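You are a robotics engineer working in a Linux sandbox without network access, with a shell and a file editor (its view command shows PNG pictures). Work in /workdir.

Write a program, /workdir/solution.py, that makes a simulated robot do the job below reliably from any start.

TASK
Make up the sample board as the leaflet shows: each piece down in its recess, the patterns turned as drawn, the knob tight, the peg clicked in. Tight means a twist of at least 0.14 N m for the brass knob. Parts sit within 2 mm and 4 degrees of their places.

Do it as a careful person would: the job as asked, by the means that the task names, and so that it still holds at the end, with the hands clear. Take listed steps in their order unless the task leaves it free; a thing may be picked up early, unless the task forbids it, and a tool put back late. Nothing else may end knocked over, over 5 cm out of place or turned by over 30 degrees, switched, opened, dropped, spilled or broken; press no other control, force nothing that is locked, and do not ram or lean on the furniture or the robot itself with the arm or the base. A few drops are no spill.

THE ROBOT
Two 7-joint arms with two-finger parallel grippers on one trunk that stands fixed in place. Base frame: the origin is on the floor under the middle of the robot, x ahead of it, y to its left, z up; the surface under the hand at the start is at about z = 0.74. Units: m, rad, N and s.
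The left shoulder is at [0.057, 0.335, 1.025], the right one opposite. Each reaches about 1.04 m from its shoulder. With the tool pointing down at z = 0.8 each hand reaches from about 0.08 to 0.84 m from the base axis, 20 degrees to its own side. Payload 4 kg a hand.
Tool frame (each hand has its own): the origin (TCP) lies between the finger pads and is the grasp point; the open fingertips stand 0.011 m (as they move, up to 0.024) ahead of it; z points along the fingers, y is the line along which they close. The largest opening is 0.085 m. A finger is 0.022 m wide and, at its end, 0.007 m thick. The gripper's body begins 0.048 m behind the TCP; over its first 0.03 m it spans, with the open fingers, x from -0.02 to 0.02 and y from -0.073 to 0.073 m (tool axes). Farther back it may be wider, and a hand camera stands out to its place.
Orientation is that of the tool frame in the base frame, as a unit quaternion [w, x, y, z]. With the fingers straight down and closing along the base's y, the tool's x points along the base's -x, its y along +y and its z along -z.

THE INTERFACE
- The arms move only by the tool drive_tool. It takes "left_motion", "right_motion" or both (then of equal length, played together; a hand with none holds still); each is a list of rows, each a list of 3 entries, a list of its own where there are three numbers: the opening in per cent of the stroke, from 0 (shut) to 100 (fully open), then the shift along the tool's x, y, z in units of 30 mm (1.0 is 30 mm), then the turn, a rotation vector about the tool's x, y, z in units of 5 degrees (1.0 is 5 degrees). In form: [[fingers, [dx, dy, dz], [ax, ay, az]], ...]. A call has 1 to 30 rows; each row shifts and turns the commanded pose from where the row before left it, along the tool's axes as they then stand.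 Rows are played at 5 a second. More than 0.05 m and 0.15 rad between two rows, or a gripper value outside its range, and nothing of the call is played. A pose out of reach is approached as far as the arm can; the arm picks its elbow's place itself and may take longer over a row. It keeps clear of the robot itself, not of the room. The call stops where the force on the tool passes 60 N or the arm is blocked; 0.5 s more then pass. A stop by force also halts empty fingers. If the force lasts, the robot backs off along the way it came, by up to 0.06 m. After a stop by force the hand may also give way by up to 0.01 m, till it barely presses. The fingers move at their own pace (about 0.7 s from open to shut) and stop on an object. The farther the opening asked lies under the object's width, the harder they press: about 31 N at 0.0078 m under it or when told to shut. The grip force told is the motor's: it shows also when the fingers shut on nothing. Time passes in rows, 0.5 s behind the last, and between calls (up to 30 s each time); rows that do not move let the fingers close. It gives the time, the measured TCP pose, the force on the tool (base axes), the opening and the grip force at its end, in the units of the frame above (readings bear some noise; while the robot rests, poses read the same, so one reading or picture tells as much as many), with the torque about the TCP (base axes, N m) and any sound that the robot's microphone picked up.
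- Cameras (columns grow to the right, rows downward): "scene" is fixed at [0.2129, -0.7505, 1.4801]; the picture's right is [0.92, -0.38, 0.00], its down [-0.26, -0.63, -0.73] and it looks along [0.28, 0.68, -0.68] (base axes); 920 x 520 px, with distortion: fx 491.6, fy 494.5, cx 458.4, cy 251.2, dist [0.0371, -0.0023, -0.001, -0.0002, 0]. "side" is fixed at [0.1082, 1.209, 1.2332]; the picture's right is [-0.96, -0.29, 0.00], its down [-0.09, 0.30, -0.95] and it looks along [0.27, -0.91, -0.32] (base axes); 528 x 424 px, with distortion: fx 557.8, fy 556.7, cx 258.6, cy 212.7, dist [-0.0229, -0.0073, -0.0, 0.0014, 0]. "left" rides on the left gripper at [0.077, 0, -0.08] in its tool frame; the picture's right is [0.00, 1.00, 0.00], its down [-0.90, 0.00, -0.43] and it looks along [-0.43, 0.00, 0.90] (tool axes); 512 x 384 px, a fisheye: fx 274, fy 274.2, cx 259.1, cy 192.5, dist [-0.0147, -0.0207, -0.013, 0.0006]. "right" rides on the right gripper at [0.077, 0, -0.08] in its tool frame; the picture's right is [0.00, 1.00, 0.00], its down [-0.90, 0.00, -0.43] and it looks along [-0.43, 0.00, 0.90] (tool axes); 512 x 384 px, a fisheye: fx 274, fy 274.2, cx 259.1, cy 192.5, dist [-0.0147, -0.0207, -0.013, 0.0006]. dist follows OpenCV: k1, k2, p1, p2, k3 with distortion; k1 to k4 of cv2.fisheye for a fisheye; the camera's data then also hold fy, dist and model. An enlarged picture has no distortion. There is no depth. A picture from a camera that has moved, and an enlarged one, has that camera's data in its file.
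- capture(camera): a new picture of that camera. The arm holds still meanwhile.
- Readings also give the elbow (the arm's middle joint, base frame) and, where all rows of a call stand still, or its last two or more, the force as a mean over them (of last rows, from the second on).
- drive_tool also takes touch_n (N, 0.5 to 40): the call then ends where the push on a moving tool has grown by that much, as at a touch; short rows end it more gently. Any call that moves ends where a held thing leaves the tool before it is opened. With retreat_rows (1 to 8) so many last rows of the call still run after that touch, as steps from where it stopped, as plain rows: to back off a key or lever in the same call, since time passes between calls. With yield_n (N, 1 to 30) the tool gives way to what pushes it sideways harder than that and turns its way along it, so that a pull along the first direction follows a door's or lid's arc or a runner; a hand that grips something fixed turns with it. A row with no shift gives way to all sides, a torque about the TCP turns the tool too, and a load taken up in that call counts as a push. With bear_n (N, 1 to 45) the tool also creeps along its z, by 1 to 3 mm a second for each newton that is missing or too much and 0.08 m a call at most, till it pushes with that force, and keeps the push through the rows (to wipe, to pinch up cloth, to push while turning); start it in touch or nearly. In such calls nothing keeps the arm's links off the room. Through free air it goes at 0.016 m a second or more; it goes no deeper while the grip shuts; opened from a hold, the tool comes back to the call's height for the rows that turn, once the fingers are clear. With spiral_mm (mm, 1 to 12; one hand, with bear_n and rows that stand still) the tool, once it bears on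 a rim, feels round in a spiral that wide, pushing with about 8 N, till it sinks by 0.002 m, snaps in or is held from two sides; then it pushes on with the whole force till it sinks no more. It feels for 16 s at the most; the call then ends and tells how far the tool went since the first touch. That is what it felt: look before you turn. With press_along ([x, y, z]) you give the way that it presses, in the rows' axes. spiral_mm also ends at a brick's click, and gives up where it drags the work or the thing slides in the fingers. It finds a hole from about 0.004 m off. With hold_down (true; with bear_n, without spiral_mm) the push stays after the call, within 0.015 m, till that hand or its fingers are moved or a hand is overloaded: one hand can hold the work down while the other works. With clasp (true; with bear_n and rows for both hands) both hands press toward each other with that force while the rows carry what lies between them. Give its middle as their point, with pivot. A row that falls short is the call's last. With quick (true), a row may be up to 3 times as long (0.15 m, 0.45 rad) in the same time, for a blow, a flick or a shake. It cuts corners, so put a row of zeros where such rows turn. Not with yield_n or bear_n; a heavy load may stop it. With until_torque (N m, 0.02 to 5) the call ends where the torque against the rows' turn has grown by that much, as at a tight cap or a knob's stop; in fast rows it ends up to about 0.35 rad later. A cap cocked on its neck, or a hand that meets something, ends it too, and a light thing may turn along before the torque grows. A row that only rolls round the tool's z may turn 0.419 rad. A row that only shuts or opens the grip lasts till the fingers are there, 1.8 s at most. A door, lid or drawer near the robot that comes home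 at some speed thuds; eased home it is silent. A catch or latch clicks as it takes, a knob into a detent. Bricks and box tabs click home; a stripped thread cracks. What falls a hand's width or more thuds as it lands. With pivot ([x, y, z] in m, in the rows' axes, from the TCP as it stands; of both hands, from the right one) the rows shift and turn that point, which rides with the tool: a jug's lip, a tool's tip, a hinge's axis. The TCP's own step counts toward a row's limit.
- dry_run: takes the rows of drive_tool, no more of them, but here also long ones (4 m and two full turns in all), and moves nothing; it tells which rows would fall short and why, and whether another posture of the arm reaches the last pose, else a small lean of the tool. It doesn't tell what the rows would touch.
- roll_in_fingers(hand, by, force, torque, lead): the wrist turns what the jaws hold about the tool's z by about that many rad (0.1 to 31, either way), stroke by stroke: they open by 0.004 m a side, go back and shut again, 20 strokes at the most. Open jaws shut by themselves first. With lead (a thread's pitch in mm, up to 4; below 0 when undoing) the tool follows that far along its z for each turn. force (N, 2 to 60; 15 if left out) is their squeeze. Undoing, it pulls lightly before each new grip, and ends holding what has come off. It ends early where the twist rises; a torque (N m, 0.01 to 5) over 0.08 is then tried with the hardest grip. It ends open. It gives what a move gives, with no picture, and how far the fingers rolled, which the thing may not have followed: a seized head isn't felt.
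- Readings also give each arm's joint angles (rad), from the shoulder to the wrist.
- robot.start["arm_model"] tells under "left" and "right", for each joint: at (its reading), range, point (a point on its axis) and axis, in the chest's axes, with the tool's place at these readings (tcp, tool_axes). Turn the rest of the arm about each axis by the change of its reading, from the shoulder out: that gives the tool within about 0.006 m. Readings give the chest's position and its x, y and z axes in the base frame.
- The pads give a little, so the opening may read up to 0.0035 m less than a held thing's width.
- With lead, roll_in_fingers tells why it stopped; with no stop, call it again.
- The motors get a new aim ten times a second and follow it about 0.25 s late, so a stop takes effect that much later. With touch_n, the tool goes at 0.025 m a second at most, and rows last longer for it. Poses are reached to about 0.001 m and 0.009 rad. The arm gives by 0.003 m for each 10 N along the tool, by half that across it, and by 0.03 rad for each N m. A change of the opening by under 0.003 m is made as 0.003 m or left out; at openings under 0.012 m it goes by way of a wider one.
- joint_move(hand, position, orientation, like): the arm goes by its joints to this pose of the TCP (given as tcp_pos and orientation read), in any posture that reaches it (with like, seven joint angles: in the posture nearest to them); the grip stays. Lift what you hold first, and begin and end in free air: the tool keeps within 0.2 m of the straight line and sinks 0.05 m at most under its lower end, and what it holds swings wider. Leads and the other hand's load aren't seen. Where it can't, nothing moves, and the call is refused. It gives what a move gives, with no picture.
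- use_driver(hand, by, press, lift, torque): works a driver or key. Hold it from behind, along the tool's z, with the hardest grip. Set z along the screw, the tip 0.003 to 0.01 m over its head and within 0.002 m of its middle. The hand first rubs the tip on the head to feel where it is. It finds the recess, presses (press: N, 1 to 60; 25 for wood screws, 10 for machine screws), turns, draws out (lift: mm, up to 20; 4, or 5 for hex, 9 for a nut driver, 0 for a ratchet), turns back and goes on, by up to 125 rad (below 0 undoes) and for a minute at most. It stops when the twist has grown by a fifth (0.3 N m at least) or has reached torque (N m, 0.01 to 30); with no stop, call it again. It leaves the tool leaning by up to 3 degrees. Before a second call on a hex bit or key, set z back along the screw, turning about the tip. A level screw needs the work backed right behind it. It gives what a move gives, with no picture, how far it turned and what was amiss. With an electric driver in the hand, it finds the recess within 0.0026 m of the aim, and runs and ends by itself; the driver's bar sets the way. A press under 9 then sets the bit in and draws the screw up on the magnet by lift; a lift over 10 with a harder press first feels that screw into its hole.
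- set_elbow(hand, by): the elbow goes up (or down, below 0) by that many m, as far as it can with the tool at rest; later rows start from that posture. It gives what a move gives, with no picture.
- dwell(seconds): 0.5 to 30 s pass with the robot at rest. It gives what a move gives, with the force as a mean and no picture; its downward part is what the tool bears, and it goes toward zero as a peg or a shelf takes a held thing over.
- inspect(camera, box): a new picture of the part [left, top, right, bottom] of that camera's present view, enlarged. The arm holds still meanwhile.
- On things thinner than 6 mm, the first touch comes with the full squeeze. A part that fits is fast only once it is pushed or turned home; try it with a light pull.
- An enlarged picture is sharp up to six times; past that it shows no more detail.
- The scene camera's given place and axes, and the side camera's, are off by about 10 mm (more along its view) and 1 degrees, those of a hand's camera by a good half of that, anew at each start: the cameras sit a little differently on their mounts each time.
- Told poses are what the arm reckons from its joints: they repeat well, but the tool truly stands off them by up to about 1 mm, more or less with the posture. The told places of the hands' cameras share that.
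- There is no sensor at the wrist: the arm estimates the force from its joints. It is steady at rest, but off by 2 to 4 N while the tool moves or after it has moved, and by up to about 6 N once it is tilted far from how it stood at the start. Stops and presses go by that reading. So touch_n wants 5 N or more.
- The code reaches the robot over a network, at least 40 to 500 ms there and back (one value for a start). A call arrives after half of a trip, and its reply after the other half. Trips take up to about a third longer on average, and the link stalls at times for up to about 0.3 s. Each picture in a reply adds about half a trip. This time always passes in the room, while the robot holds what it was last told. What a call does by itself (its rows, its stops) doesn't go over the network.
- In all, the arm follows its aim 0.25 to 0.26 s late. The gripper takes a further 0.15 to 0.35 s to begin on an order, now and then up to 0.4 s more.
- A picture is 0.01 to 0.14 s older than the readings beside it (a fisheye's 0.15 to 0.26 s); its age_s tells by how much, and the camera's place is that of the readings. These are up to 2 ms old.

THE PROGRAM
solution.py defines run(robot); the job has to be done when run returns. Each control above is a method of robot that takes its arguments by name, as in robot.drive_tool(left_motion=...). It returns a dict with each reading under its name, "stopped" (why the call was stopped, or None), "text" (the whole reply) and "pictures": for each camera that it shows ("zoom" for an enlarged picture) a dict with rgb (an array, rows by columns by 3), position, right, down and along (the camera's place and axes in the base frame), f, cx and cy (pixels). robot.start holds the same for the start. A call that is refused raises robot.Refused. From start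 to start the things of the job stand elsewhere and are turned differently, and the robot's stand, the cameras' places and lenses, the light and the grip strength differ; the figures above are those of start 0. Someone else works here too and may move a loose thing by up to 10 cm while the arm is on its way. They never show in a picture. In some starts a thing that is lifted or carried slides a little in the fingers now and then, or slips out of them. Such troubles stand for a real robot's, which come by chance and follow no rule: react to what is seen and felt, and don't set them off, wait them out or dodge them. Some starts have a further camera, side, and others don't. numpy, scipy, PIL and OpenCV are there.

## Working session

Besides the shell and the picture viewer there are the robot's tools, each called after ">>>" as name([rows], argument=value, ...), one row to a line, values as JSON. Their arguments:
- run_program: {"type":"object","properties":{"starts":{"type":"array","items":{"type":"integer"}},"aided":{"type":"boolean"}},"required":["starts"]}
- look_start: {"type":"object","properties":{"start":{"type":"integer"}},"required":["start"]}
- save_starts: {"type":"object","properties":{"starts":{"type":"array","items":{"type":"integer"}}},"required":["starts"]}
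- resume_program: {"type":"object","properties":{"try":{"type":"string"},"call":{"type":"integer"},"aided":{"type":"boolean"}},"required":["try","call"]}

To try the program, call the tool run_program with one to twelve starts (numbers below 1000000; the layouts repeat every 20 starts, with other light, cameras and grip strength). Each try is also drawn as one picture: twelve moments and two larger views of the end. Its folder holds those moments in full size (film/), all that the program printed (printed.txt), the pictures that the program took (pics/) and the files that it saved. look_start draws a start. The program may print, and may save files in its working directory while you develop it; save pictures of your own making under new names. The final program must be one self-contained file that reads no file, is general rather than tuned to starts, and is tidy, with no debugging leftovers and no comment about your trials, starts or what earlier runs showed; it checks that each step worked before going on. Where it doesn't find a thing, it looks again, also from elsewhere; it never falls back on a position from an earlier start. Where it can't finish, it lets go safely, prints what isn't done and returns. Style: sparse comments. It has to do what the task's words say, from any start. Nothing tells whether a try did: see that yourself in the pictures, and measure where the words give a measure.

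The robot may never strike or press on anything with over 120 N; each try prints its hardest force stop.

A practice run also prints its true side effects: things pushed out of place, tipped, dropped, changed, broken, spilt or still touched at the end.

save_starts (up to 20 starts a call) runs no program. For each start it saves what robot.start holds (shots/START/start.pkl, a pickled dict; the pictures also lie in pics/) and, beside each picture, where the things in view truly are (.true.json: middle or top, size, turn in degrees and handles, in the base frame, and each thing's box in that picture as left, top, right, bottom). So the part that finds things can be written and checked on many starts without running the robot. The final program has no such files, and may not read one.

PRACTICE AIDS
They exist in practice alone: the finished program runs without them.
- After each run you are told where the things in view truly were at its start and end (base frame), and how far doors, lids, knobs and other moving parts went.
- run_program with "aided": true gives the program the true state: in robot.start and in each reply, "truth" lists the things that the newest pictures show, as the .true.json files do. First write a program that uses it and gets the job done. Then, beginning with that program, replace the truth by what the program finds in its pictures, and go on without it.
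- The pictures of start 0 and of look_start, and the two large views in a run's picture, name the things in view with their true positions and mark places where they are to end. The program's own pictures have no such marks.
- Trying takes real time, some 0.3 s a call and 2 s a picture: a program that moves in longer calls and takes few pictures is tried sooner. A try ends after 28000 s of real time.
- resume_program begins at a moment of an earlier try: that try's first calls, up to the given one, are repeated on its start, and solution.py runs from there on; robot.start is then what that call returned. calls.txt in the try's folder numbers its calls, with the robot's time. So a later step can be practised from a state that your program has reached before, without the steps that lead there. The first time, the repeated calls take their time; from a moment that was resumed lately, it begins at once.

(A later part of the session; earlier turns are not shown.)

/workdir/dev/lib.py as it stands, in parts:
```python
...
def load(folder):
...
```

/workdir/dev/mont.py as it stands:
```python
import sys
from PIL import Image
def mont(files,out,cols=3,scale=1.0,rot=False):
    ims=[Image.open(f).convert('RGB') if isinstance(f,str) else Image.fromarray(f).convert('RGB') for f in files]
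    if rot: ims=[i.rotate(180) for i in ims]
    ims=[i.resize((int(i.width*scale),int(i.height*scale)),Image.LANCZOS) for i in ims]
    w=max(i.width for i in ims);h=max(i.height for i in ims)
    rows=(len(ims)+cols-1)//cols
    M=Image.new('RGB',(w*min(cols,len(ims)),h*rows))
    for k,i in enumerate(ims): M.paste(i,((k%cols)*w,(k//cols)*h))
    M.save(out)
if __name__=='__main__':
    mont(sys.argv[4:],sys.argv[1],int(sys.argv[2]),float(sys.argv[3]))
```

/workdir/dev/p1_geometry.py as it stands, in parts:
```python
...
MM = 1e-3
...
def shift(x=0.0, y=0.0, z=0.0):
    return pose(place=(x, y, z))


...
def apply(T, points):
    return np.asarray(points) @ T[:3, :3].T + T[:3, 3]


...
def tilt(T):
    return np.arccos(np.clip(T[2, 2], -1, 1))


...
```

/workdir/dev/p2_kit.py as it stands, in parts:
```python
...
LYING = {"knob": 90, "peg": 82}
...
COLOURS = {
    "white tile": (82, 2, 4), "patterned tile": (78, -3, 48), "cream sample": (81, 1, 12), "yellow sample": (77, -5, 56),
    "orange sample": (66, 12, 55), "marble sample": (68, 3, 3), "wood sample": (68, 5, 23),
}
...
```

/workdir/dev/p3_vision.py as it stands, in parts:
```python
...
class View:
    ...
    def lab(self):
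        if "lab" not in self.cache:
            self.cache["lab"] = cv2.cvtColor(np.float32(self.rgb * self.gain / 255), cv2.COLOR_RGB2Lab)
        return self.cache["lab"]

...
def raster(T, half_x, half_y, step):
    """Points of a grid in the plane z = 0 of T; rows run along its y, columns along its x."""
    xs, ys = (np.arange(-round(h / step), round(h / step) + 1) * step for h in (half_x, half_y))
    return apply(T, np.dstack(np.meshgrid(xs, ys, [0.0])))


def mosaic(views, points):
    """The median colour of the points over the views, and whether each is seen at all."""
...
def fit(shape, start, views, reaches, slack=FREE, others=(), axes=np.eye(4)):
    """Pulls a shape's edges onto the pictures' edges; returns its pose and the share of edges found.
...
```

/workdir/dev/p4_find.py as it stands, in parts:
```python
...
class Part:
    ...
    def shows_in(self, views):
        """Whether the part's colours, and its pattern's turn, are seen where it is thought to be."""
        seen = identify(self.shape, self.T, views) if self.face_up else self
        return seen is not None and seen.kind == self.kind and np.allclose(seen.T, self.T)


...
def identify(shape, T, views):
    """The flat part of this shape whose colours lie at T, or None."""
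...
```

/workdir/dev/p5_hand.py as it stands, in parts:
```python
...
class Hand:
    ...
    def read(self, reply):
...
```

```bash
cd /workdir/runs && grep -m1 -B3 -A22 "cream sample is no" 016_start41/notes.txt | cut -c1-130 | grep -v missing; echo; grep -m1 -B6 -A400 "place for the knob" 016_start45/notes.txt | grep -v -E "missing|screw|grip F|leads" | cut -c1-130 | head -70;  grep -h -B2 "no longer" 01[36]_*/notes.txt | grep -E "PICK|refind" | cut -c1-110
```

```text
  312 seek 0.77 [ 0.3 -0.3  0.7]
  316 PICK right cream sample [ 630.2 -397.9  755.3] lean 0 0.00
  320  refind 0.95 [ 1.  -0.6 -0.1] 0.80 0.11
  320 TROUBLE the cream sample is no longer where it was
  330   found cream sample 1.69 [ 631.1 -398.2  755.1] 0.22
  330 PICK right cream sample [ 631.1 -398.2  755.1] lean 0 0.00
  335  refind 0.91 [ 0.1 -0.2 -0. ] 0.22 0.13
  335 TROUBLE the cream sample is no longer where it was
  345   found cream sample 1.66 [ 631.1 -397.9  754.3] 0.26
  345 PICK right cream sample [ 631.1 -397.9  754.3] lean 0 0.00
  352  refind 0.91 [-0.1 -0.1  0.2] 0.26 0.14
  352 TROUBLE the cream sample is no longer where it was
  360   found cream sample 1.71 [ 631.  -398.4  755. ] 0.20
  360   leads patterned tile [(array([ 456.6, -279.8,  753.2]), 179, 0.76), (array([ 740.1, -580.9,  762.7]), 62, 0.73), (array([ 
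  371   locate patterned tile 0.88 [ 457.1 -278.8  753.8] 0.46 [0.4 1.  0.6]
  371 PICK right cream sample [ 631.  -398.4  755. ] lean 0 0.00
  378  refind 0.92 [-0.1 -0.1  0.5] 0.20 0.22
  378 TROUBLE the cream sample is no longer where it was
  386   found cream sample 1.69 [ 631.5 -397.9  754.9] 0.30
  386 PICK right cream sample [ 631.5 -397.9  754.9] lean 0 1.00
  390  refind 0.96 [0.3 0.  0.4] 0.30 0.07
  395  grip False 40.00 [0.7 0.7 1.9] [-0.7 -0.   0.1] 0.00

  834  seated 0.96 [0.1 0.  0.5] 0.65 0.25 True
  834 PICK right knob [ 619.3 -481.   764.9] lean 0 0
  838  refind 0.81 [-0.1 -0.6 -0.2] 0.29 0.48
  847  held 0.85 [-0.3 -0.1 -0.9] [ 0.5 -0.8  0.3]
  847  board 0.00 [0. 0. 0.] [0. 0. 0.]
  847 TROUBLE the place for the knob is not where it was
  847 SET DOWN knob [ 554.3 -460.3  764.3] 0.00
  852  held 0.90 [-0.1 -0.   0.2] [0.  0.1 0.7]
  856  touch [-0.6  0.3  0.8]
  865   locate knob 0.89 [ 553.7 -459.9  764.5] 0.55 [-0.6  0.4  0.2]
  865 PICK right knob [ 553.7 -459.9  764.5] lean 0 0
  870  refind 0.85 [ 0.1 -0.   0.2] 0.55 0.40
  879  held 0.92 [ 0.4 -0.  -0.6] [-0.6 -0.5  0.9]
  879  board 0.99 [ 0.2  0.2 -0. ] [0.  0.1 0.7]
  879  landmark 0.79 [-0.   0.5  0. ]
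  884  touch [-0.1 -0.9  7. ] [-0.1  0.  -0.1] [-1.8 -0.7  2.8]
 1083  seated 0.89 [ 0.3 -0.2  1.3] 1.42 0.29 True
 1087 PICK left peg [461.6 295.7 768. ] lean -15 1.50
 1091  refind 0.02 [ 0.2 -1.1 -0. ] 0.22 0.18
 1091 TROUBLE the peg is no longer where it was
 1110   locate peg 0.64 [388.7 311.6 759.6] 82.47 [ 0.1 -0.   0. ]
 1115 PICK right peg [388.7 311.6 759.6] lean -50 0
 1120  refind 0.77 [ 0.4  0.1 -0.3] 82.47 82.35
 1126 SET DOWN peg [ 394.3 -300.3  768. ] 0.00
 1131  held 0.72 [ 0.  -0.3  1.2] [-2.6  2.2 -2.7]
 1136  touch [-0.3 -0.1  0.5]
 1147   locate peg 0.71 [ 394.2 -300.6  768.7] 0.24 [-0.1 -0.3  0.7]
 1147 PICK right peg [ 394.2 -300.6  768.7] lean 0 0
 1152  refind 0.67 [0.  0.2 0.2] 0.24 0.10
 1160  held 0.64 [ 0.1 -0.   0. ] [-0.2 -0.6 -0.5]
 1160  board 0.95 [ 0.   0.4 -0.2] [0.4 0.3 0.1]
 1160  landmark 0.98 [ 0.  -0.1 -0. ]
 1165  touch [ 1.4 -0.2  2.4] [ 0.1  0.1 -0. ] [-1.4 -0.8  0.5]
 1168  seated 0.61 [0.2 0.4 2.3] 2.80 2.30 True
 1175  pressed [-0.7 -0.5  0.1] snap
 1180 seek 0.95 [0.  0.3 0.1]
 1187  seated 0.93 [ 0.3 -0.  -0. ] 0.05 0.26 False
 1193  seated 0.90 [-0.4  0.2 -0. ] 0.11 0.23 True
 1199  seated 0.88 [0.3 0.2 0.9] 1.05 0.50 True
 1205  seated 0.64 [0.  0.4 0.7] 0.96 1.44 True
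 1208 seek 0.72 [0.1 0.1 0.1]
 1218   found orange sample 1.74 [591.  -97.3 760.2] 0.36
 1218 ADOPT orange sample
 1225  seated 0.93 [0.5 0.1 0.3] 0.38 0.05 False
 1225 TROUBLE the orange sample is not down in its place
 1228 seek 0.69 [ 0.3  0.8 -0.2]
 1240   found orange sample 1.76 [591.  -97.2 760.5] 0.23
 1240 ADOPT orange sample
 1247  seated 0.94 [ 0.5 -0.1  0.2] 0.38 0.44 False
 1247 TROUBLE the orange sample is not down in its place
 1250 seek 0.68 [-0.2  1.   0.1]
 1262   found orange sample 1.77 [591.  -97.2 760.3] 0.23
 1262 PICK right orange sample [591.  -97.2 760.3] lean 0 0.00
 1269  refind 0.92 [-0.1 -0.4  0.2] 0.23 0.13
 1277  held 0.90 [ 0.1 -0.1 -0. ] [-0.   0.3 -0.1]
 1277  board 0.98 [ 0.4  0.4 -0.2] [ 0.3  0.3 -0.6]
 1282  touch [ 0.5 -0.1  0.9] [0. 0. 0.] [-0.6 -1.8  1. ]
 1285  seated 0.95 [0.7 0.1 0.7] 0.75 0.12 True
 1288 seek 0.94 [-0.   0.3 -0.1]
 1295  seated 0.91 [ 0.7  0.6 -0.1] 0.08 0.35 True
 1301  seated 0.90 [-0.3  0.2  0. ] 0.20 0.36 True
 1307  seated 0.93 [-0.1 -0.   0.2] 0.45 0.38 True
 1313  seated 0.86 [ 0.4 -0.   1.5] 1.64 0.46 True
 1318  seated 0.65 [0.1 0.1 0.5] 0.61 0.47 True
  386 PICK left patterned tile [ 296.9 -279.7  756.2] lean 0 0.00
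  390  refind 0.24 [ 1.7 -0.  -1. ] 0.14 0.01
  345 PICK left orange sample [630.5 401.  751. ] lean 10 1.00
  348  refind 0.05 [-1.1 -0.2  1.3] 11.47 12.09
  394 PICK left orange sample [541.1 432.3 756.5] lean 0 0.00
  398  refind 0.09 [-2.9  0.8 -1.4] 1.41 0.00
  316 PICK right cream sample [ 630.2 -397.9  755.3] lean 0 0.00
  320  refind 0.95 [ 1.  -0.6 -0.1] 0.80 0.11
  330 PICK right cream sample [ 631.1 -398.2  755.1] lean 0 0.00
  335  refind 0.91 [ 0.1 -0.2 -0. ] 0.22 0.13
  345 PICK right cream sample [ 631.1 -397.9  754.3] lean 0 0.00
  352  refind 0.91 [-0.1 -0.1  0.2] 0.26 0.14
  371 PICK right cream sample [ 631.  -398.4  755. ] lean 0 0.00
  378  refind 0.92 [-0.1 -0.1  0.5] 0.20 0.22
  477 PICK left patterned tile [442.3 266.9 755.7] lean 0 0.00
  480  refind 0.93 [ 0.9  0.2 -0.6] 0.40 0.23
  523 PICK left patterned tile [454.9 177.7 756.3] lean 0 0.00
  529  refind 0.91 [ 0.9  1.  -1.8] 0.49 0.52
 1087 PICK left peg [461.6 295.7 768. ] lean -15 1.50
 1091  refind 0.02 [ 0.2 -1.1 -0. ] 0.22 0.18
  335 PICK left yellow sample [670.6 237.8 753.1] lean 0 0.00
  341  refind 0.04 [5.8 2.1 0.1] 13.28 13.33
```

```bash
cd /workdir/dev && cat > t48.py <<'E'
exec(open('lib.py').read())
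rows=[];ims=[]
for d in sorted(glob.glob('../runs/01[0-6]_*')):
    V,_=load(d)
    for v in V:
        e=v.e
        if e.get('tag') not in('check','pick') or 'fit' not in e or e['kind'] in LYING or tilt(e['fit'])>.8: continue
        p=Part(e['kind'],e['fit']);s=max(fit(c,p.T,[v],(1.2,),(1e-5,)*6)[1] for c in p.shape.contours)
        if s<.6: continue
        P=raster(shift(z=p.shape.size[2]/2),*(p.shape.size[:2]/2-3*MM),1.5*MM);lab,seen=mosaic([v],apply(p.T,P))
        q=identify(p.shape,p.T,[v]);ok=p.shows_in([v]);c=np.median(lab[seen],0)
        rows.append((p.kind,c,ok,d[-11:],e['tag']))
        if not ok:
            print(d[-11:],round(e['time']),e['tag'],p.kind,c.round(),round(seen.mean(),2),q and q.kind)
            ims.append(cv2.resize(v.rgb,(200,200),interpolation=cv2.INTER_AREA))
pickle.dump(rows,open('/tmp/col.pkl','wb'))
for k in COLOURS:
    a=np.array([r[1] for r in rows if r[0]==k]);t=a[:,1:]/(a[:,:1]+16)
    print(k,len(a),COLOURS[k],np.percentile(a,(0,50,100),axis=0).T.round().tolist(),np.percentile(t,(0,50,100),axis=0).T.astype(float).round(2).tolist())
while len(ims)%6: ims.append(ims[0]*0)
cv2.imwrite('/tmp/a.png',np.vstack([np.hstack(ims[i:i+6]) for i in range(0,len(ims),6)])[...,::-1])
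E
export OMP_NUM_THREADS=1 OPENBLAS_NUM_THREADS=1; python3 t48.py
```

```text
/010_start7 672 check cream sample [73.  2. 25.] 1.0 None
/010_start7 766 check patterned tile [85.  3. 14.] 1.0 None
012_start36 502 check white tile [77.  4.  8.] 0.23 None
013_start39 352 pick cream sample [65.  2. 17.] 1.0 None
/015_start2 377 check cream sample [72.  2. 22.] 1.0 None
/015_start7 244 pick patterned tile [70.  5. 57.] 1.0 patterned tile
/015_start7 314 pick cream sample [76.  1. 24.] 1.0 None
/015_start7 347 check cream sample [65.  1. 24.] 1.0 None
/015_start7 457 check orange sample [44. 21. 44.] 1.0 None
016_start41 320 pick cream sample [66. -0. 21.] 1.0 None
016_start41 335 pick cream sample [64. -0. 21.] 1.0 None
016_start41 352 pick cream sample [64. -0. 21.] 1.0 None
016_start41 378 pick cream sample [63.  0. 20.] 1.0 None
016_start41 480 pick patterned tile [87.  2. 10.] 1.0 None
016_start41 563 check patterned tile [77.  1. 15.] 1.0 None
016_start45 529 pick patterned tile [71.  2. 15.] 1.0 None
016_start45 642 check patterned tile [78.  2. 12.] 1.0 None
016_start45 742 check patterned tile [65. -1.  3.] 1.0 None
016_start45 1187 check orange sample [58. -3. 44.] 1.0 yellow sample
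016_start45 1225 check orange sample [60. -6. 45.] 1.0 yellow sample
016_start49 469 check patterned tile [84.  3. 13.] 1.0 None
016_start50 618 check patterned tile [71.  0. 13.] 1.0 None
016_start54 451 check cream sample [65.  0. 18.] 1.0 None
016_start54 560 check patterned tile [73.  2.  6.] 1.0 None
016_start54 606 check patterned tile [75.  2.  8.] 1.0 None
016_start55 439 check patterned tile [73.  3. 15.] 1.0 None
016_start55 460 check patterned tile [69.  3. 17.] 1.0 None
016_start57 427 check patterned tile [81.  1.  8.] 1.0 None
white tile 439 (82, 2, 4) [[61.0, 80.0, 98.0], [-0.0, 3.0, 5.0], [-2.0, 7.0, 13.0]] [[-0.01, 0.03, 0.05], [-0.02, 0.08, 0.13]]
patterned tile 222 (78, -3, 48) [[59.0, 75.0, 89.0], [-11.0, 1.0, 6.0], [3.0, 46.0, 78.0]] [[-0.14, 0.02, 0.07], [0.04, 0.53, 0.8]]
cream sample 61 (81, 1, 12) [[63.0, 76.0, 87.0], [-2.0, 1.0, 3.0], [3.0, 19.0, 26.0]] [[-0.03, 0.01, 0.03], [0.03, 0.21, 0.29]]
yellow sample 50 (77, -5, 56) [[66.0, 74.0, 88.0], [-10.0, -2.0, 4.0], [45.0, 64.0, 76.0]] [[-0.1, -0.02, 0.05], [0.53, 0.73, 0.77]]
orange sample 65 (66, 12, 55) [[44.0, 60.0, 72.0], [-6.0, 18.0, 26.0], [44.0, 54.0, 65.0]] [[-0.08, 0.25, 0.34], [0.58, 0.72, 0.74]]
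marble sample 46 (68, 3, 3) [[49.0, 62.0, 85.0], [1.0, 2.0, 5.0], [2.0, 3.0, 10.0]] [[0.02, 0.03, 0.05], [0.02, 0.04, 0.1]]
wood sample 40 (68, 5, 23) [[52.0, 62.0, 72.0], [-1.0, 7.0, 10.0], [20.0, 24.0, 28.0]] [[-0.01, 0.09, 0.14], [0.27, 0.32, 0.35]]
```

View /tmp/a.png

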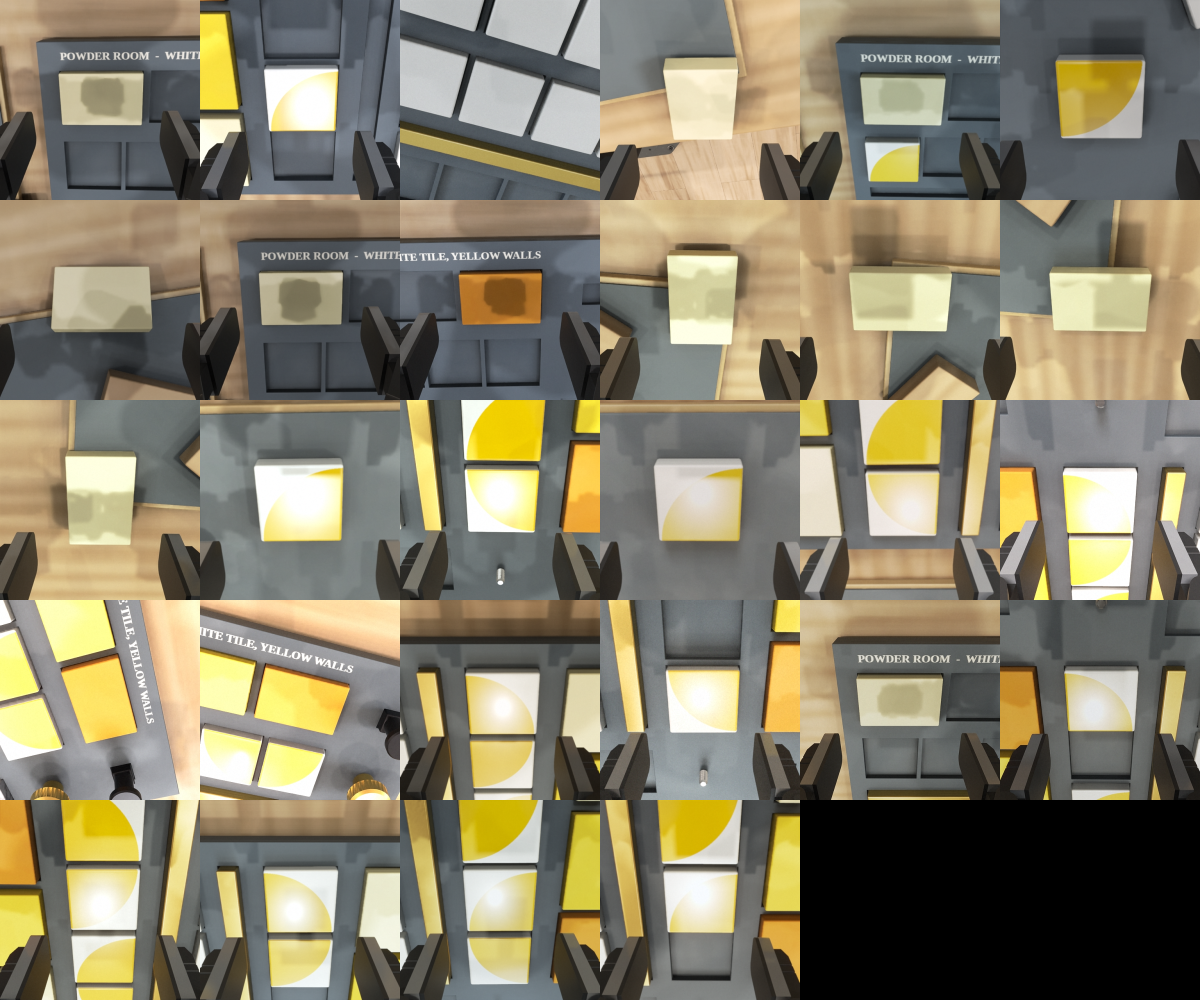

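```bash
cd /workdir/dev && wc -l p*_*.py && cat p1_*.py p2_*.py p3_*.py
```

```text
  231 p1_geometry.py
   50 p2_kit.py
  196 p3_vision.py
  355 p4_find.py
  195 p5_hand.py
  210 p6_plan.py
  481 p7_job.py
 1718 total
"""Makes up the sample board: finds the parts with the hand cameras and fits them step by step."""
import functools
import itertools

import cv2
import numpy as np
from scipy.linalg import block_diag
from scipy.optimize import least_squares
from scipy.spatial import ConvexHull
from scipy.spatial.transform import Rotation

MM = 1e-3
DEG = np.pi / 180
X, Y, Z = np.eye(3)


# ---------------------------------------------------------------- geometry

def pose(rotation=np.eye(3), place=(0, 0, 0)):
    T = np.eye(4)
    T[:3, :3], T[:3, 3] = rotation, place
    return T


def shift(x=0.0, y=0.0, z=0.0):
    return pose(place=(x, y, z))


def turn(vector):
    return pose(cv2.Rodrigues(np.array(vector, float))[0])


def rotvec(T):
    return Rotation.from_matrix(T[:3, :3]).as_rotvec()


def inv(T):
    return pose(T[:3, :3].T, -T[:3, :3].T @ T[:3, 3])


def apply(T, points):
    return np.asarray(points) @ T[:3, :3].T + T[:3, 3]


def norm(v):
    return np.linalg.norm(v, axis=-1)


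def unit(v):
    return v / (norm(v)[..., None] + 1e-12)


def wrap(angle, period=2 * np.pi):
    return (angle + period / 2) % period - period / 2


def heading(v):
    return np.arctan2(v[1], v[0])


def compass(angle):
    return np.array([np.cos(angle), np.sin(angle), 0.0])


def swing(a, b):
    """Shortest rotation vector that takes direction a to direction b."""
    axis = np.cross(a, b)
    return unit(axis) * np.arctan2(norm(axis), a @ b)


def tilt(T):
    return np.arccos(np.clip(T[2, 2], -1, 1))


def nudged(T, step):
    """T shifted by step[:3] and turned about its own origin by step[3:], in base axes."""
    return pose(turn(step[3:])[:3, :3] @ T[:3, :3], T[:3, 3] + step[:3])


def block(xs, ys, zs):
    return np.array(list(itertools.product(xs, ys, zs)), float) * MM


def slab(length, width, height):
    return block(*[(-s / 2, s / 2) for s in (length, width, height)])


def lathed(*rings):
    angles = np.arange(28) * np.pi / 14
    return np.array([(r * np.cos(a), r * np.sin(a), z) for r, z in rings for a in angles]) * MM


class Solid:
    """A union of convex parts, with points sampled along their edges."""
    lit_outside = False

    def __init__(self, *parts, spacing=2.5 * MM):
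        self.parts = parts
        self.corners = np.vstack(parts)
        self.size = np.ptp(self.corners, axis=0)
        self.planes, samples = [], []
        for index, vertices in enumerate(parts):
            hull = ConvexHull(vertices)
            self.planes.append(np.unique(hull.equations.round(6), axis=0))
            for a, neighbours in enumerate(hull.neighbors):
                for b in neighbours[neighbours > a]:
                    na, nb = hull.equations[[a, b], :3]
                    if na @ nb < 0.9999:
                        p, q = vertices[np.intersect1d(hull.simplices[a], hull.simplices[b])]
                        n = max(1, int(norm(q - p) / spacing))
                        samples += [np.r_[p + (q - p) * (k + 0.5) / n, unit(q - p), na, nb, index] for k in range(n)]
        self.points, self.tangents, self.na, self.nb, owner = np.split(np.array(samples), [3, 6, 9, 12], axis=1)
        self.owner = owner.ravel()
        self.sharp = (self.na * self.nb).sum(1) < 0.8
        self.contours = [self]

    def hides(self, eye, points, owner=-1, margin=-0.05 * MM):
        """Which points lie behind the solid as seen from the eye (all in its own frame)."""
        hidden = np.zeros(len(points), bool)
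        for index, planes in enumerate(self.planes):
            start = points @ planes[:, :3].T + planes[:, 3] - margin
            rate = (eye - points) @ planes[:, :3].T + 1e-12
            at = -start / rate
            enter = np.where(rate < 0, at, 0).max(1)
            leave = np.where(rate > 0, at, 1).min(1)
            hidden |= (enter < leave) & (owner != index)
        return hidden

    def edges(self, eye):
        ray = eye - self.points
        a, b = (ray * self.na).sum(1) > 0, (ray * self.nb).sum(1) > 0
        keep = np.flatnonzero((a != b) | (a & self.sharp))
        if len(self.parts) > 1:
            keep = keep[~self.hides(eye, self.points[keep], self.owner[keep])]
        return self.points[keep], self.tangents[keep]

    def distance(self, points):
        return np.min([(points @ p[:, :3].T + p[:, 3]).max(-1) for p in self.planes], axis=0)

    def heights(self, T, points):
        """The height of the upper surface over or under each point; 0 where there is none."""
        tops = []
        for planes in self.planes:
            planes = planes @ inv(T)
            level = points[:, :2] @ planes[:, :2].T + planes[:, 3]
            top = (-level / planes[:, 2].clip(1e-9))[:, planes[:, 2] > 0.01].min(1)
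            tops.append(np.where((level + top[:, None] * planes[:, 2]).max(1) < 1e-4, top, 0))
        return np.max(tops, axis=0)


class Slab(Solid):
    """A flat piece. A lit side face merges with its top in a picture, a shaded one with its shadow."""

    def __init__(self, length, width, height=12, bevel=0.25, spacing=2.4 * MM):
        super().__init__(slab(length - bevel, width - bevel, height), spacing=spacing)
        self.contours = [Contour(self, lit) for lit in itertools.product((0, 1), (0, 1), (1,))]


class Contour:
    """The line round those faces of a slab that are lit, given by the axes that they face along."""
    lit_outside = False

    def __init__(self, solid, lit):
        self.solid, self.lit = solid, lit

    def edges(self, eye):
        s = self.solid
        a, b = ((((eye - s.points) * n).sum(1) > 0) & (np.abs(n) @ self.lit > 0.5) for n in (s.na, s.nb))
        return s.points[a != b], s.tangents[a != b]


class Rims:
    """The edges of rectangles in the plane z = 0, darker inside: of recesses, and the far ones of an outline."""
    lit_outside = True

    def __init__(self, recesses, outline=()):
        self.rectangles = np.array([*recesses, *outline]) * MM
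        samples = []
        for index, (u, v, width, height) in enumerate(self.rectangles):
            corners = (u, v, 0) + np.array([(-1, -1, 0), (1, -1, 0), (1, 1, 0), (-1, 1, 0)]) * (width, height, 0) / 2
            for p, q in zip(corners, np.roll(corners, -1, axis=0)):
                along = np.linspace(0.08, 0.92, int(np.clip(norm(q - p) / (3 * MM), 8, 40)))
                samples += [np.r_[p + (q - p) * t, unit(q - p), index < len(recesses)] for t in along]
        self.points, self.tangents, self.inner = np.split(np.array(samples), [3, 6], axis=1)

    def edges(self, eye):
        keep = (self.inner.ravel() > 0) | (np.cross(self.points - eye, self.tangents)[:, 2] > 0)
        return self.points[keep], self.tangents[keep]

    def contain(self, points):
        return (np.abs(points[:, None, :2] - self.rectangles[:, :2]) < self.rectangles[:, 2:] / 2).all(2).any(1)


def lowest(solids):
    return min(apply(T, solid.corners)[:, 2].min() for solid, T in solids)


def gap(these, those, enough=0.02):
    """The least distance between two lists of placed solids, counted up to `enough`."""
    least = enough
    for (a, A), (b, B) in itertools.product(these, those):
        T = inv(B) @ A
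        corners = apply(T, a.corners)
        if np.maximum(corners.min(0) - b.corners.max(0), b.corners.min(0) - corners.max(0)).max() < least:
            least = min(least, b.distance(np.vstack([corners, apply(T, a.points)])).min(),
                        a.distance(apply(inv(T), b.points)).min())
    return least


# ---------------------------------------------------------------- the hand's shape

STROKE = 85 * MM
DOWN = turn(np.pi * Y)
MOUNT = pose(np.array([[0, 1, 0], [-0.90259, 0, -0.43051], [-0.43051, 0, 0.90259]]).T, (0.077, 0, -0.08))
FINGER = Solid(np.vstack([block((-11.5, 11.5), (-0.5, 7.5), (0.5,)), block((-11.5, 11.5), (-0.5, 13), (-19,)),
                          block((-11.5, 11.5), (-0.5, 16), (-38,))]),
               np.vstack([block((-14, 14), (3, 22), (-36,)), block((-20, 20), (1, 34), (-48, -62))]), spacing=4 * MM)
PALM = Solid(block((-21, 21), (-66, 66), (-48, -80)), lathed((38, -72), (48, -110), (48, -330)),
             block((40, 102), (-28, 28), (-72, -145)), block((-58, -30), (-28, 28), (-78, -125)), spacing=15 * MM)


def tip_length(opening):
    """How far the fingertips stand ahead of the TCP; they swing on links."""
    return np.sqrt(0.0571 ** 2 - (opening / 2 - 0.0058) ** 2) - 0.033


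def hand_solids(tool, opening):
    finger = shift(0, opening / 2, tip_length(opening))
    return [(FINGER, tool @ finger), (FINGER, tool @ turn(np.pi * Z) @ finger), (PALM, tool)]


# ---------------------------------------------------------------- the kit (mm; u right and v up in the leaflet's plan)

BOARD_HEIGHT, RECESS_DEPTH, MAT_HEIGHT, STUD_HEIGHT = 19 * MM, 5 * MM, 9 * MM, 12 * MM
BOARD = Solid(block((-143, 143), (-145, 145), (-19, 0)), spacing=5 * MM)
STUD = Solid(lathed((3, 0), (3, 11), (2, 12)), spacing=0.7 * MM)
LEAFLET = Slab(420, 297, 2, spacing=0.01)
TILE, PAINT = Slab(45, 45), Slab(60, 40)
SHAPES = {
    "white tile": TILE, "patterned tile": TILE, "cream sample": PAINT, "yellow sample": PAINT, "orange sample": PAINT,
    "trim": Slab(195, 12, bevel=0.5), "marble sample": Slab(52, 40, 14), "wood sample": Slab(70, 40, 14),
    "knob": Solid(lathed((14.1, -1.3), (16, 0.6), (16, 10.7), (14.15, 13)), lathed((8.7, -15.3), (8.7, -1.3)),
                  spacing=1.6 * MM),
    "peg": Solid(lathed((12, 14), (12, 18.15), (11.3, 19)), lathed((7.5, -7.6), (7.5, 14)),
                 block((-7.75, 7.75), (-7.75, 7.75), (-19, -7.6)), spacing=1.6 * MM),
}
# Rounded edges make a flat part look this much smaller than it is.
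EDGE_SHRINK = 0.0045
LYING = {"knob": 90, "peg": 82}
# Lab colours, once the picture is balanced so that the board has this grey.
BOARD_GREY = 94
COLOURS = {
    "white tile": (82, 2, 4), "patterned tile": (78, -3, 48), "cream sample": (81, 1, 12), "yellow sample": (77, -5, 56),
    "orange sample": (66, 12, 55), "marble sample": (68, 3, 3), "wood sample": (68, 5, 23),
}
BACKS = {TILE: (52, 20, 27), PAINT: (61, 8, 28)}
COLUMNS = (-105, -55, -5, 45)
RECESSES = (
    [(u, 103, 61.7, 41.7) for u in (-97, -30, 37)] + [(u, v, 46.7, 46.7) for v in (42, -48, -110) for u in COLUMNS]
    + [(-30, -3, 196.6, 13.7), (108, -22, 41.7, 53.7), (108, -97.5, 41.7, 71.7), (108, 103, 17.6, 17.6)]
)
OUTLINE = [(0, 0, 286.4, 290.4)]
RIMS, SOCKET = Rims(RECESSES), Rims(RECESSES[-1:])
STUD_PLACE = shift(108.2 * MM, 42 * MM)
LANDMARKS = {"knob": (STUD, STUD_PLACE), "peg": (SOCKET, np.eye(4))}

# Over its seat: the height at which a part meets the rim, that under which it has entered, and the push (N).
FITS = {"flat": (RECESS_DEPTH, 2.7 * MM, 5), "knob": (STUD_HEIGHT, 9 * MM, 9), "peg": (RECESS_DEPTH, 3.4 * MM, 9)}
TIGHT = 0.22

# The leaflet's steps: kind, u, v and the allowed turns. A patterned tile's disc is centred on its corner (+x, +y).
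ANY_TURN = (0, 90, 180, 270)
STEPS = (
    [("trim", -30, -3, (0, 180))] + [("white tile", u, v, ANY_TURN) for v in (-48, -110) for u in COLUMNS],
    [(kind, u, 103, (0, 180)) for kind, u in (("cream sample", -97), ("yellow sample", -30), ("orange sample", 37))]
    + [("patterned tile", u, 42, (angle,)) for u, angle in zip(COLUMNS, (270, 180, 0, 90))],
    [("marble sample", 108, -22, (90, 270)), ("wood sample", 108, -97.5, (90, 270)),
     ("knob", 108, 42, range(0, 360, 30)), ("peg", 108, 103, ANY_TURN)],
)


# ---------------------------------------------------------------- pictures

class View:
    """A picture, its camera, and the solids (the hand's own fingers) that stand in it."""

    def __init__(self, picture, gain=1.0):
        axes = np.column_stack([picture[k] for k in ("right", "down", "along")])
        self.T = pose(Rotation.from_matrix(axes).as_matrix(), picture["position"])
        self.tool, self.blockers, self.gain = None, [], gain
        self.rgb = np.asarray(picture["rgb"], np.uint8)
        self.f = picture["f"]
        self.focal = np.array([self.f, picture.get("fy", self.f)])
        self.centre = np.array([picture["cx"], picture["cy"]])
        self.model, self.dist = picture.get("model"), picture.get("dist")
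        self.extent = np.array(self.rgb.shape[1::-1])
        self.cache = {}

    @property
    def eye(self):
        return self.T[:3, 3]

    def pixels(self, local):
        """Pixels of points given in the camera's own frame."""
        xy, depth = local[..., :2], np.maximum(local[..., 2], 1e-4)
        radius = norm(xy) + 1e-12
        out = radius / depth
        if self.model == "fisheye":
            angle = np.arctan(out)
            out = np.where(angle < 1.0, angle * np.polyval([*self.dist[::-1], 1], angle ** 2), 9.0)
        elif self.model:
            out = out * np.polyval([self.dist[1], self.dist[0], 1], np.minimum(out, 1.5) ** 2)
        return xy * (out / radius)[..., None] * self.focal + self.centre

    def project(self, points):
        return self.pixels((points - self.eye) @ self.T[:3, :3])

    def within(self, uv, margin=2):
        return ((uv > margin) & (uv < self.extent - 1 - margin)).all(-1)

    def outline(self, solids):
        mask = np.zeros(self.rgb.shape[:2], np.uint8)
        for solid, T in solids:
            for part in solid.parts:
                points = apply(T, part)
                if ((points - self.eye) @ self.T[:3, 2]).min() > 5 * MM:
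                    hull = cv2.convexHull(np.round(self.project(points) * 4).astype(np.int32))
                    cv2.fillConvexPoly(mask, hull, 1, shift=2)
        return mask

    def clear(self):
        """1 where the hand itself is not in the picture."""
        if "clear" not in self.cache:
            grow = 2 * int(self.f * 0.008) + 3
            self.cache["clear"] = 1 - cv2.dilate(self.outline(self.blockers), np.ones((grow, grow), np.uint8))
        return self.cache["clear"]

    def sees(self, points):
        uv = self.project(points)
        return self.within(uv) & (sample(self.clear(), uv) > 0)

    def lab(self):
        if "lab" not in self.cache:
            self.cache["lab"] = cv2.cvtColor(np.float32(self.rgb * self.gain / 255), cv2.COLOR_RGB2Lab)
        return self.cache["lab"]

    def gradients(self, level):
        """Channels: the colour gradient at twice its angle (2), and the lightness gradient (2)."""
        if level not in self.cache:
            blurred = cv2.GaussianBlur(self.lab(), (0, 0), 0.7 * 2 ** level)
            gx, gy = (cv2.Scharr(blurred, -1, a, 1 - a, scale=1.6 ** level / 32) for a in (1, 0))
            self.cache[level] = np.dstack([(gx * gx - gy * gy).sum(2), 2 * (gx * gy).sum(2), gx[..., 0], gy[..., 0]])
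        return self.cache[level]


def sample(image, uv):
    grid = np.asarray(uv, np.float32).reshape(len(uv), -1, 2)
    return cv2.remap(image, grid, None, cv2.INTER_LINEAR).reshape(uv.shape[:-1] + image.shape[2:])


def raster(T, half_x, half_y, step):
    """Points of a grid in the plane z = 0 of T; rows run along its y, columns along its x."""
    xs, ys = (np.arange(-round(h / step), round(h / step) + 1) * step for h in (half_x, half_y))
    return apply(T, np.dstack(np.meshgrid(xs, ys, [0.0])))


def mosaic(views, points):
    """The median colour of the points over the views, and whether each is seen at all."""
    layers = np.full((len(views),) + points.shape, np.inf, np.float32)
    for layer, view in zip(layers, views):
        seen = view.sees(points)
        layer[seen] = sample(view.lab(), view.project(points))[seen]
    count = np.isfinite(layers).sum(0)
    layers.sort(axis=0)
    middle = np.take_along_axis(layers, np.stack([np.maximum(count - 1, 0) // 2, count // 2]), 0).mean(0)
    return np.float32(np.where(count > 0, middle, 0)), count[..., 0] > 0


def match_edges(shape, T, view, reach, others):
    """Looks across each visible model edge for a picture edge: Jacobian rows, offsets (m), strengths (0 to 1)."""
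    points, tangents = shape.edges(apply(inv(T), view.eye))
    points, tangents = apply(T, points), tangents @ T[:3, :3].T
    keep = view.sees(points) if len(points) else np.zeros(0, bool)
    for solid, place in others:
        back = inv(place)
        keep[keep] = ~solid.hides(apply(back, view.eye), apply(back, points[keep]), margin=reach)
    points, tangents = points[keep], tangents[keep]
    if len(points) < 6:
        return np.zeros((0, 6)), np.zeros(0), np.zeros(0)
    across = np.cross(unit(points - view.eye), tangents)
    weight = norm(across)
    across = unit(across)
    uv = view.project(points)
    along = unit(view.project(points + 1e-4 * tangents) - uv)
    normal = along[:, ::-1] * (1, -1)
    scale = ((view.project(points + 1e-4 * across) - uv) * normal).sum(1) / 1e-4
    normal *= np.sign(scale)[:, None]
    scale = np.abs(scale) + 1e-6
    span = max(reach * np.median(scale), 2.5)
    steps = np.linspace(-span, span, 21)
    level = int(np.clip(np.log2(span / 5), 0, 2))
    g = sample(view.gradients(level), uv[:, None] + normal[:, None] * steps[:, None])
    nx, ny = normal[:, :1], normal[:, 1:]
    if shape.lit_outside:
        response = 4 * np.maximum(g[..., 2] * nx + g[..., 3] * ny, 0)
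    else:
        response = np.sqrt(np.maximum(g[..., 0] * (nx * nx - ny * ny) + g[..., 1] * 2 * nx * ny, 0))
    before, middle, after = response[:, :-2], response[:, 1:-1], response[:, 2:]
    peaks = (middle >= before) * (middle > after) * middle
    best = (np.arange(len(points)), (peaks / (peaks + 10) * (1 - 0.5 * (steps[1:-1] / span) ** 2)).argmax(1))
    strength = peaks ** 2 / (peaks ** 2 + 2.0 ** 2)
    bend = np.minimum(before[best] + after[best] - 2 * middle[best], -1e-6)
    found = steps[1:-1][best[1]] + np.clip((before[best] - after[best]) / (2 * bend), -0.5, 0.5) * span / 10
    jacobian = np.hstack([across, np.cross(points - T[:3, 3], across)])
    long_enough = weight > 0.3
    return jacobian[long_enough], (found / scale)[long_enough], strength[best][long_enough]


FREE = (0.02, 0.02, 0.02, 0.5, 0.5, 0.5)
RESTING = (0.02, 0.02, 1 * MM, 0.02, 0.02, 0.5)
LEVEL = (0.02, 0.02, 1e-5, 1e-4, 1e-4, 0.5)


def fit(shape, start, views, reaches, slack=FREE, others=(), axes=np.eye(4)):
    """Pulls a shape's edges onto the pictures' edges; returns its pose and the share of edges found.

    reaches: how far (mm) to look for an edge in each round.
    slack: how far the pose is expected to lie from start, along and about the given axes."""
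    T, total, support = start, np.zeros(6 + 3 * len(views)), 0.0
    # Each picture may be off by a little, the more so the farther the shape lies from the hand.
    doubt = [1e-5 if len(views) == 1 else 0.3 * MM + 0.004 * norm(v.tool[:3, 3] - T[:3, 3]) for v in views]
    prior = np.diag(1 / np.r_[slack, np.repeat(doubt, 3)])
    prior[:6, :6] = prior[:6, :6] @ np.kron(np.eye(2), axes[:3, :3].T)
    prior = prior.T @ prior
    for reach in np.array(reaches) * MM:
        matches = [match_edges(shape, shift(*off) @ T, v, reach, others) for v, off in zip(views, total[6:].reshape(-1, 3))]
        J, offset, strength = map(np.concatenate, zip(*matches))
        if len(offset) < 15:
            return start, 0.0
        J = np.hstack([J, block_diag(*[m[0][:, :3] for m in matches])])
        step = np.zeros(len(total))
        for width in (0.6 * reach, 0.35 * reach, 0.25 * reach):
            w = strength / (1 + ((offset - J @ step) / width) ** 2) ** 2 / (3 * width) ** 2
            step = np.linalg.solve((J.T * w) @ J + prior, (J.T * w) @ offset - prior @ total)
        T, total = nudged(T, step[:6]), total + step
        support = np.mean(strength * np.exp(-0.5 * ((offset - J @ step) / max(0.6 * MM, 0.4 * reach)) ** 2))
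    return T, support


def best_fit(shape, starts, views, rough=(6, 4, 3), fine=(2, 1.5, 1.2), slack=FREE, others=(), axes=None):
    """Fits each contour from every start and follows up the best few; returns a pose and its support."""
    def attempt(contour, T, reaches):
        along = turn(heading(T[:3, 0]) * Z) if axes is None else axes
        narrow = np.minimum(slack, (1, 1, 1, 0.05 if shape.size[1] < 0.02 else 1, 1, 1))
        return (*fit(contour, T, views, reaches, narrow, others, along), contour)

    fits = sorted((attempt(contour, T, rough) for contour in shape.contours for T in starts), key=lambda f: -f[1])
    fits = [attempt(contour, T, fine) for T, _, contour in fits[:4]]
    rated = [(T, (2 * support + fit(shape, T, views, fine[-1:], (1e-5,) * 6, others)[1]) / 3) for T, support, _ in fits]
    return max(rated, key=lambda f: f[1])


def scan(shape, T, views, span):
    """Slides a shape level about T to where the pictures' edges follow it best; returns that pose and a score."""
    moves = raster(np.eye(4), span, span, 2 * MM).reshape(-1, 3)
    score = np.zeros(len(moves))
    for view in views:
        points, tangents = shape.edges(apply(inv(T), view.eye))
        uv, ahead = (view.project(apply(T, (points + step * tangents)[::3])) for step in (0, 1e-4))
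        ax, ay = unit(ahead - uv).T
        level = int(np.clip(np.log2(2 * MM * view.f / norm(T[:3, 3] - view.eye)), 0, 3))
        g = sample(view.gradients(level), uv + (view.project(T[:3, 3] + moves) - view.project(T[:3, 3]))[:, None])
        response = np.sqrt(np.maximum(g[..., 0] * (ay * ay - ax * ax) - g[..., 1] * 2 * ax * ay, 0))
        score += (response / (response + 2.5)).mean(1) / len(views)
    return shift(*moves[score.argmax()]) @ T, score.max()
```

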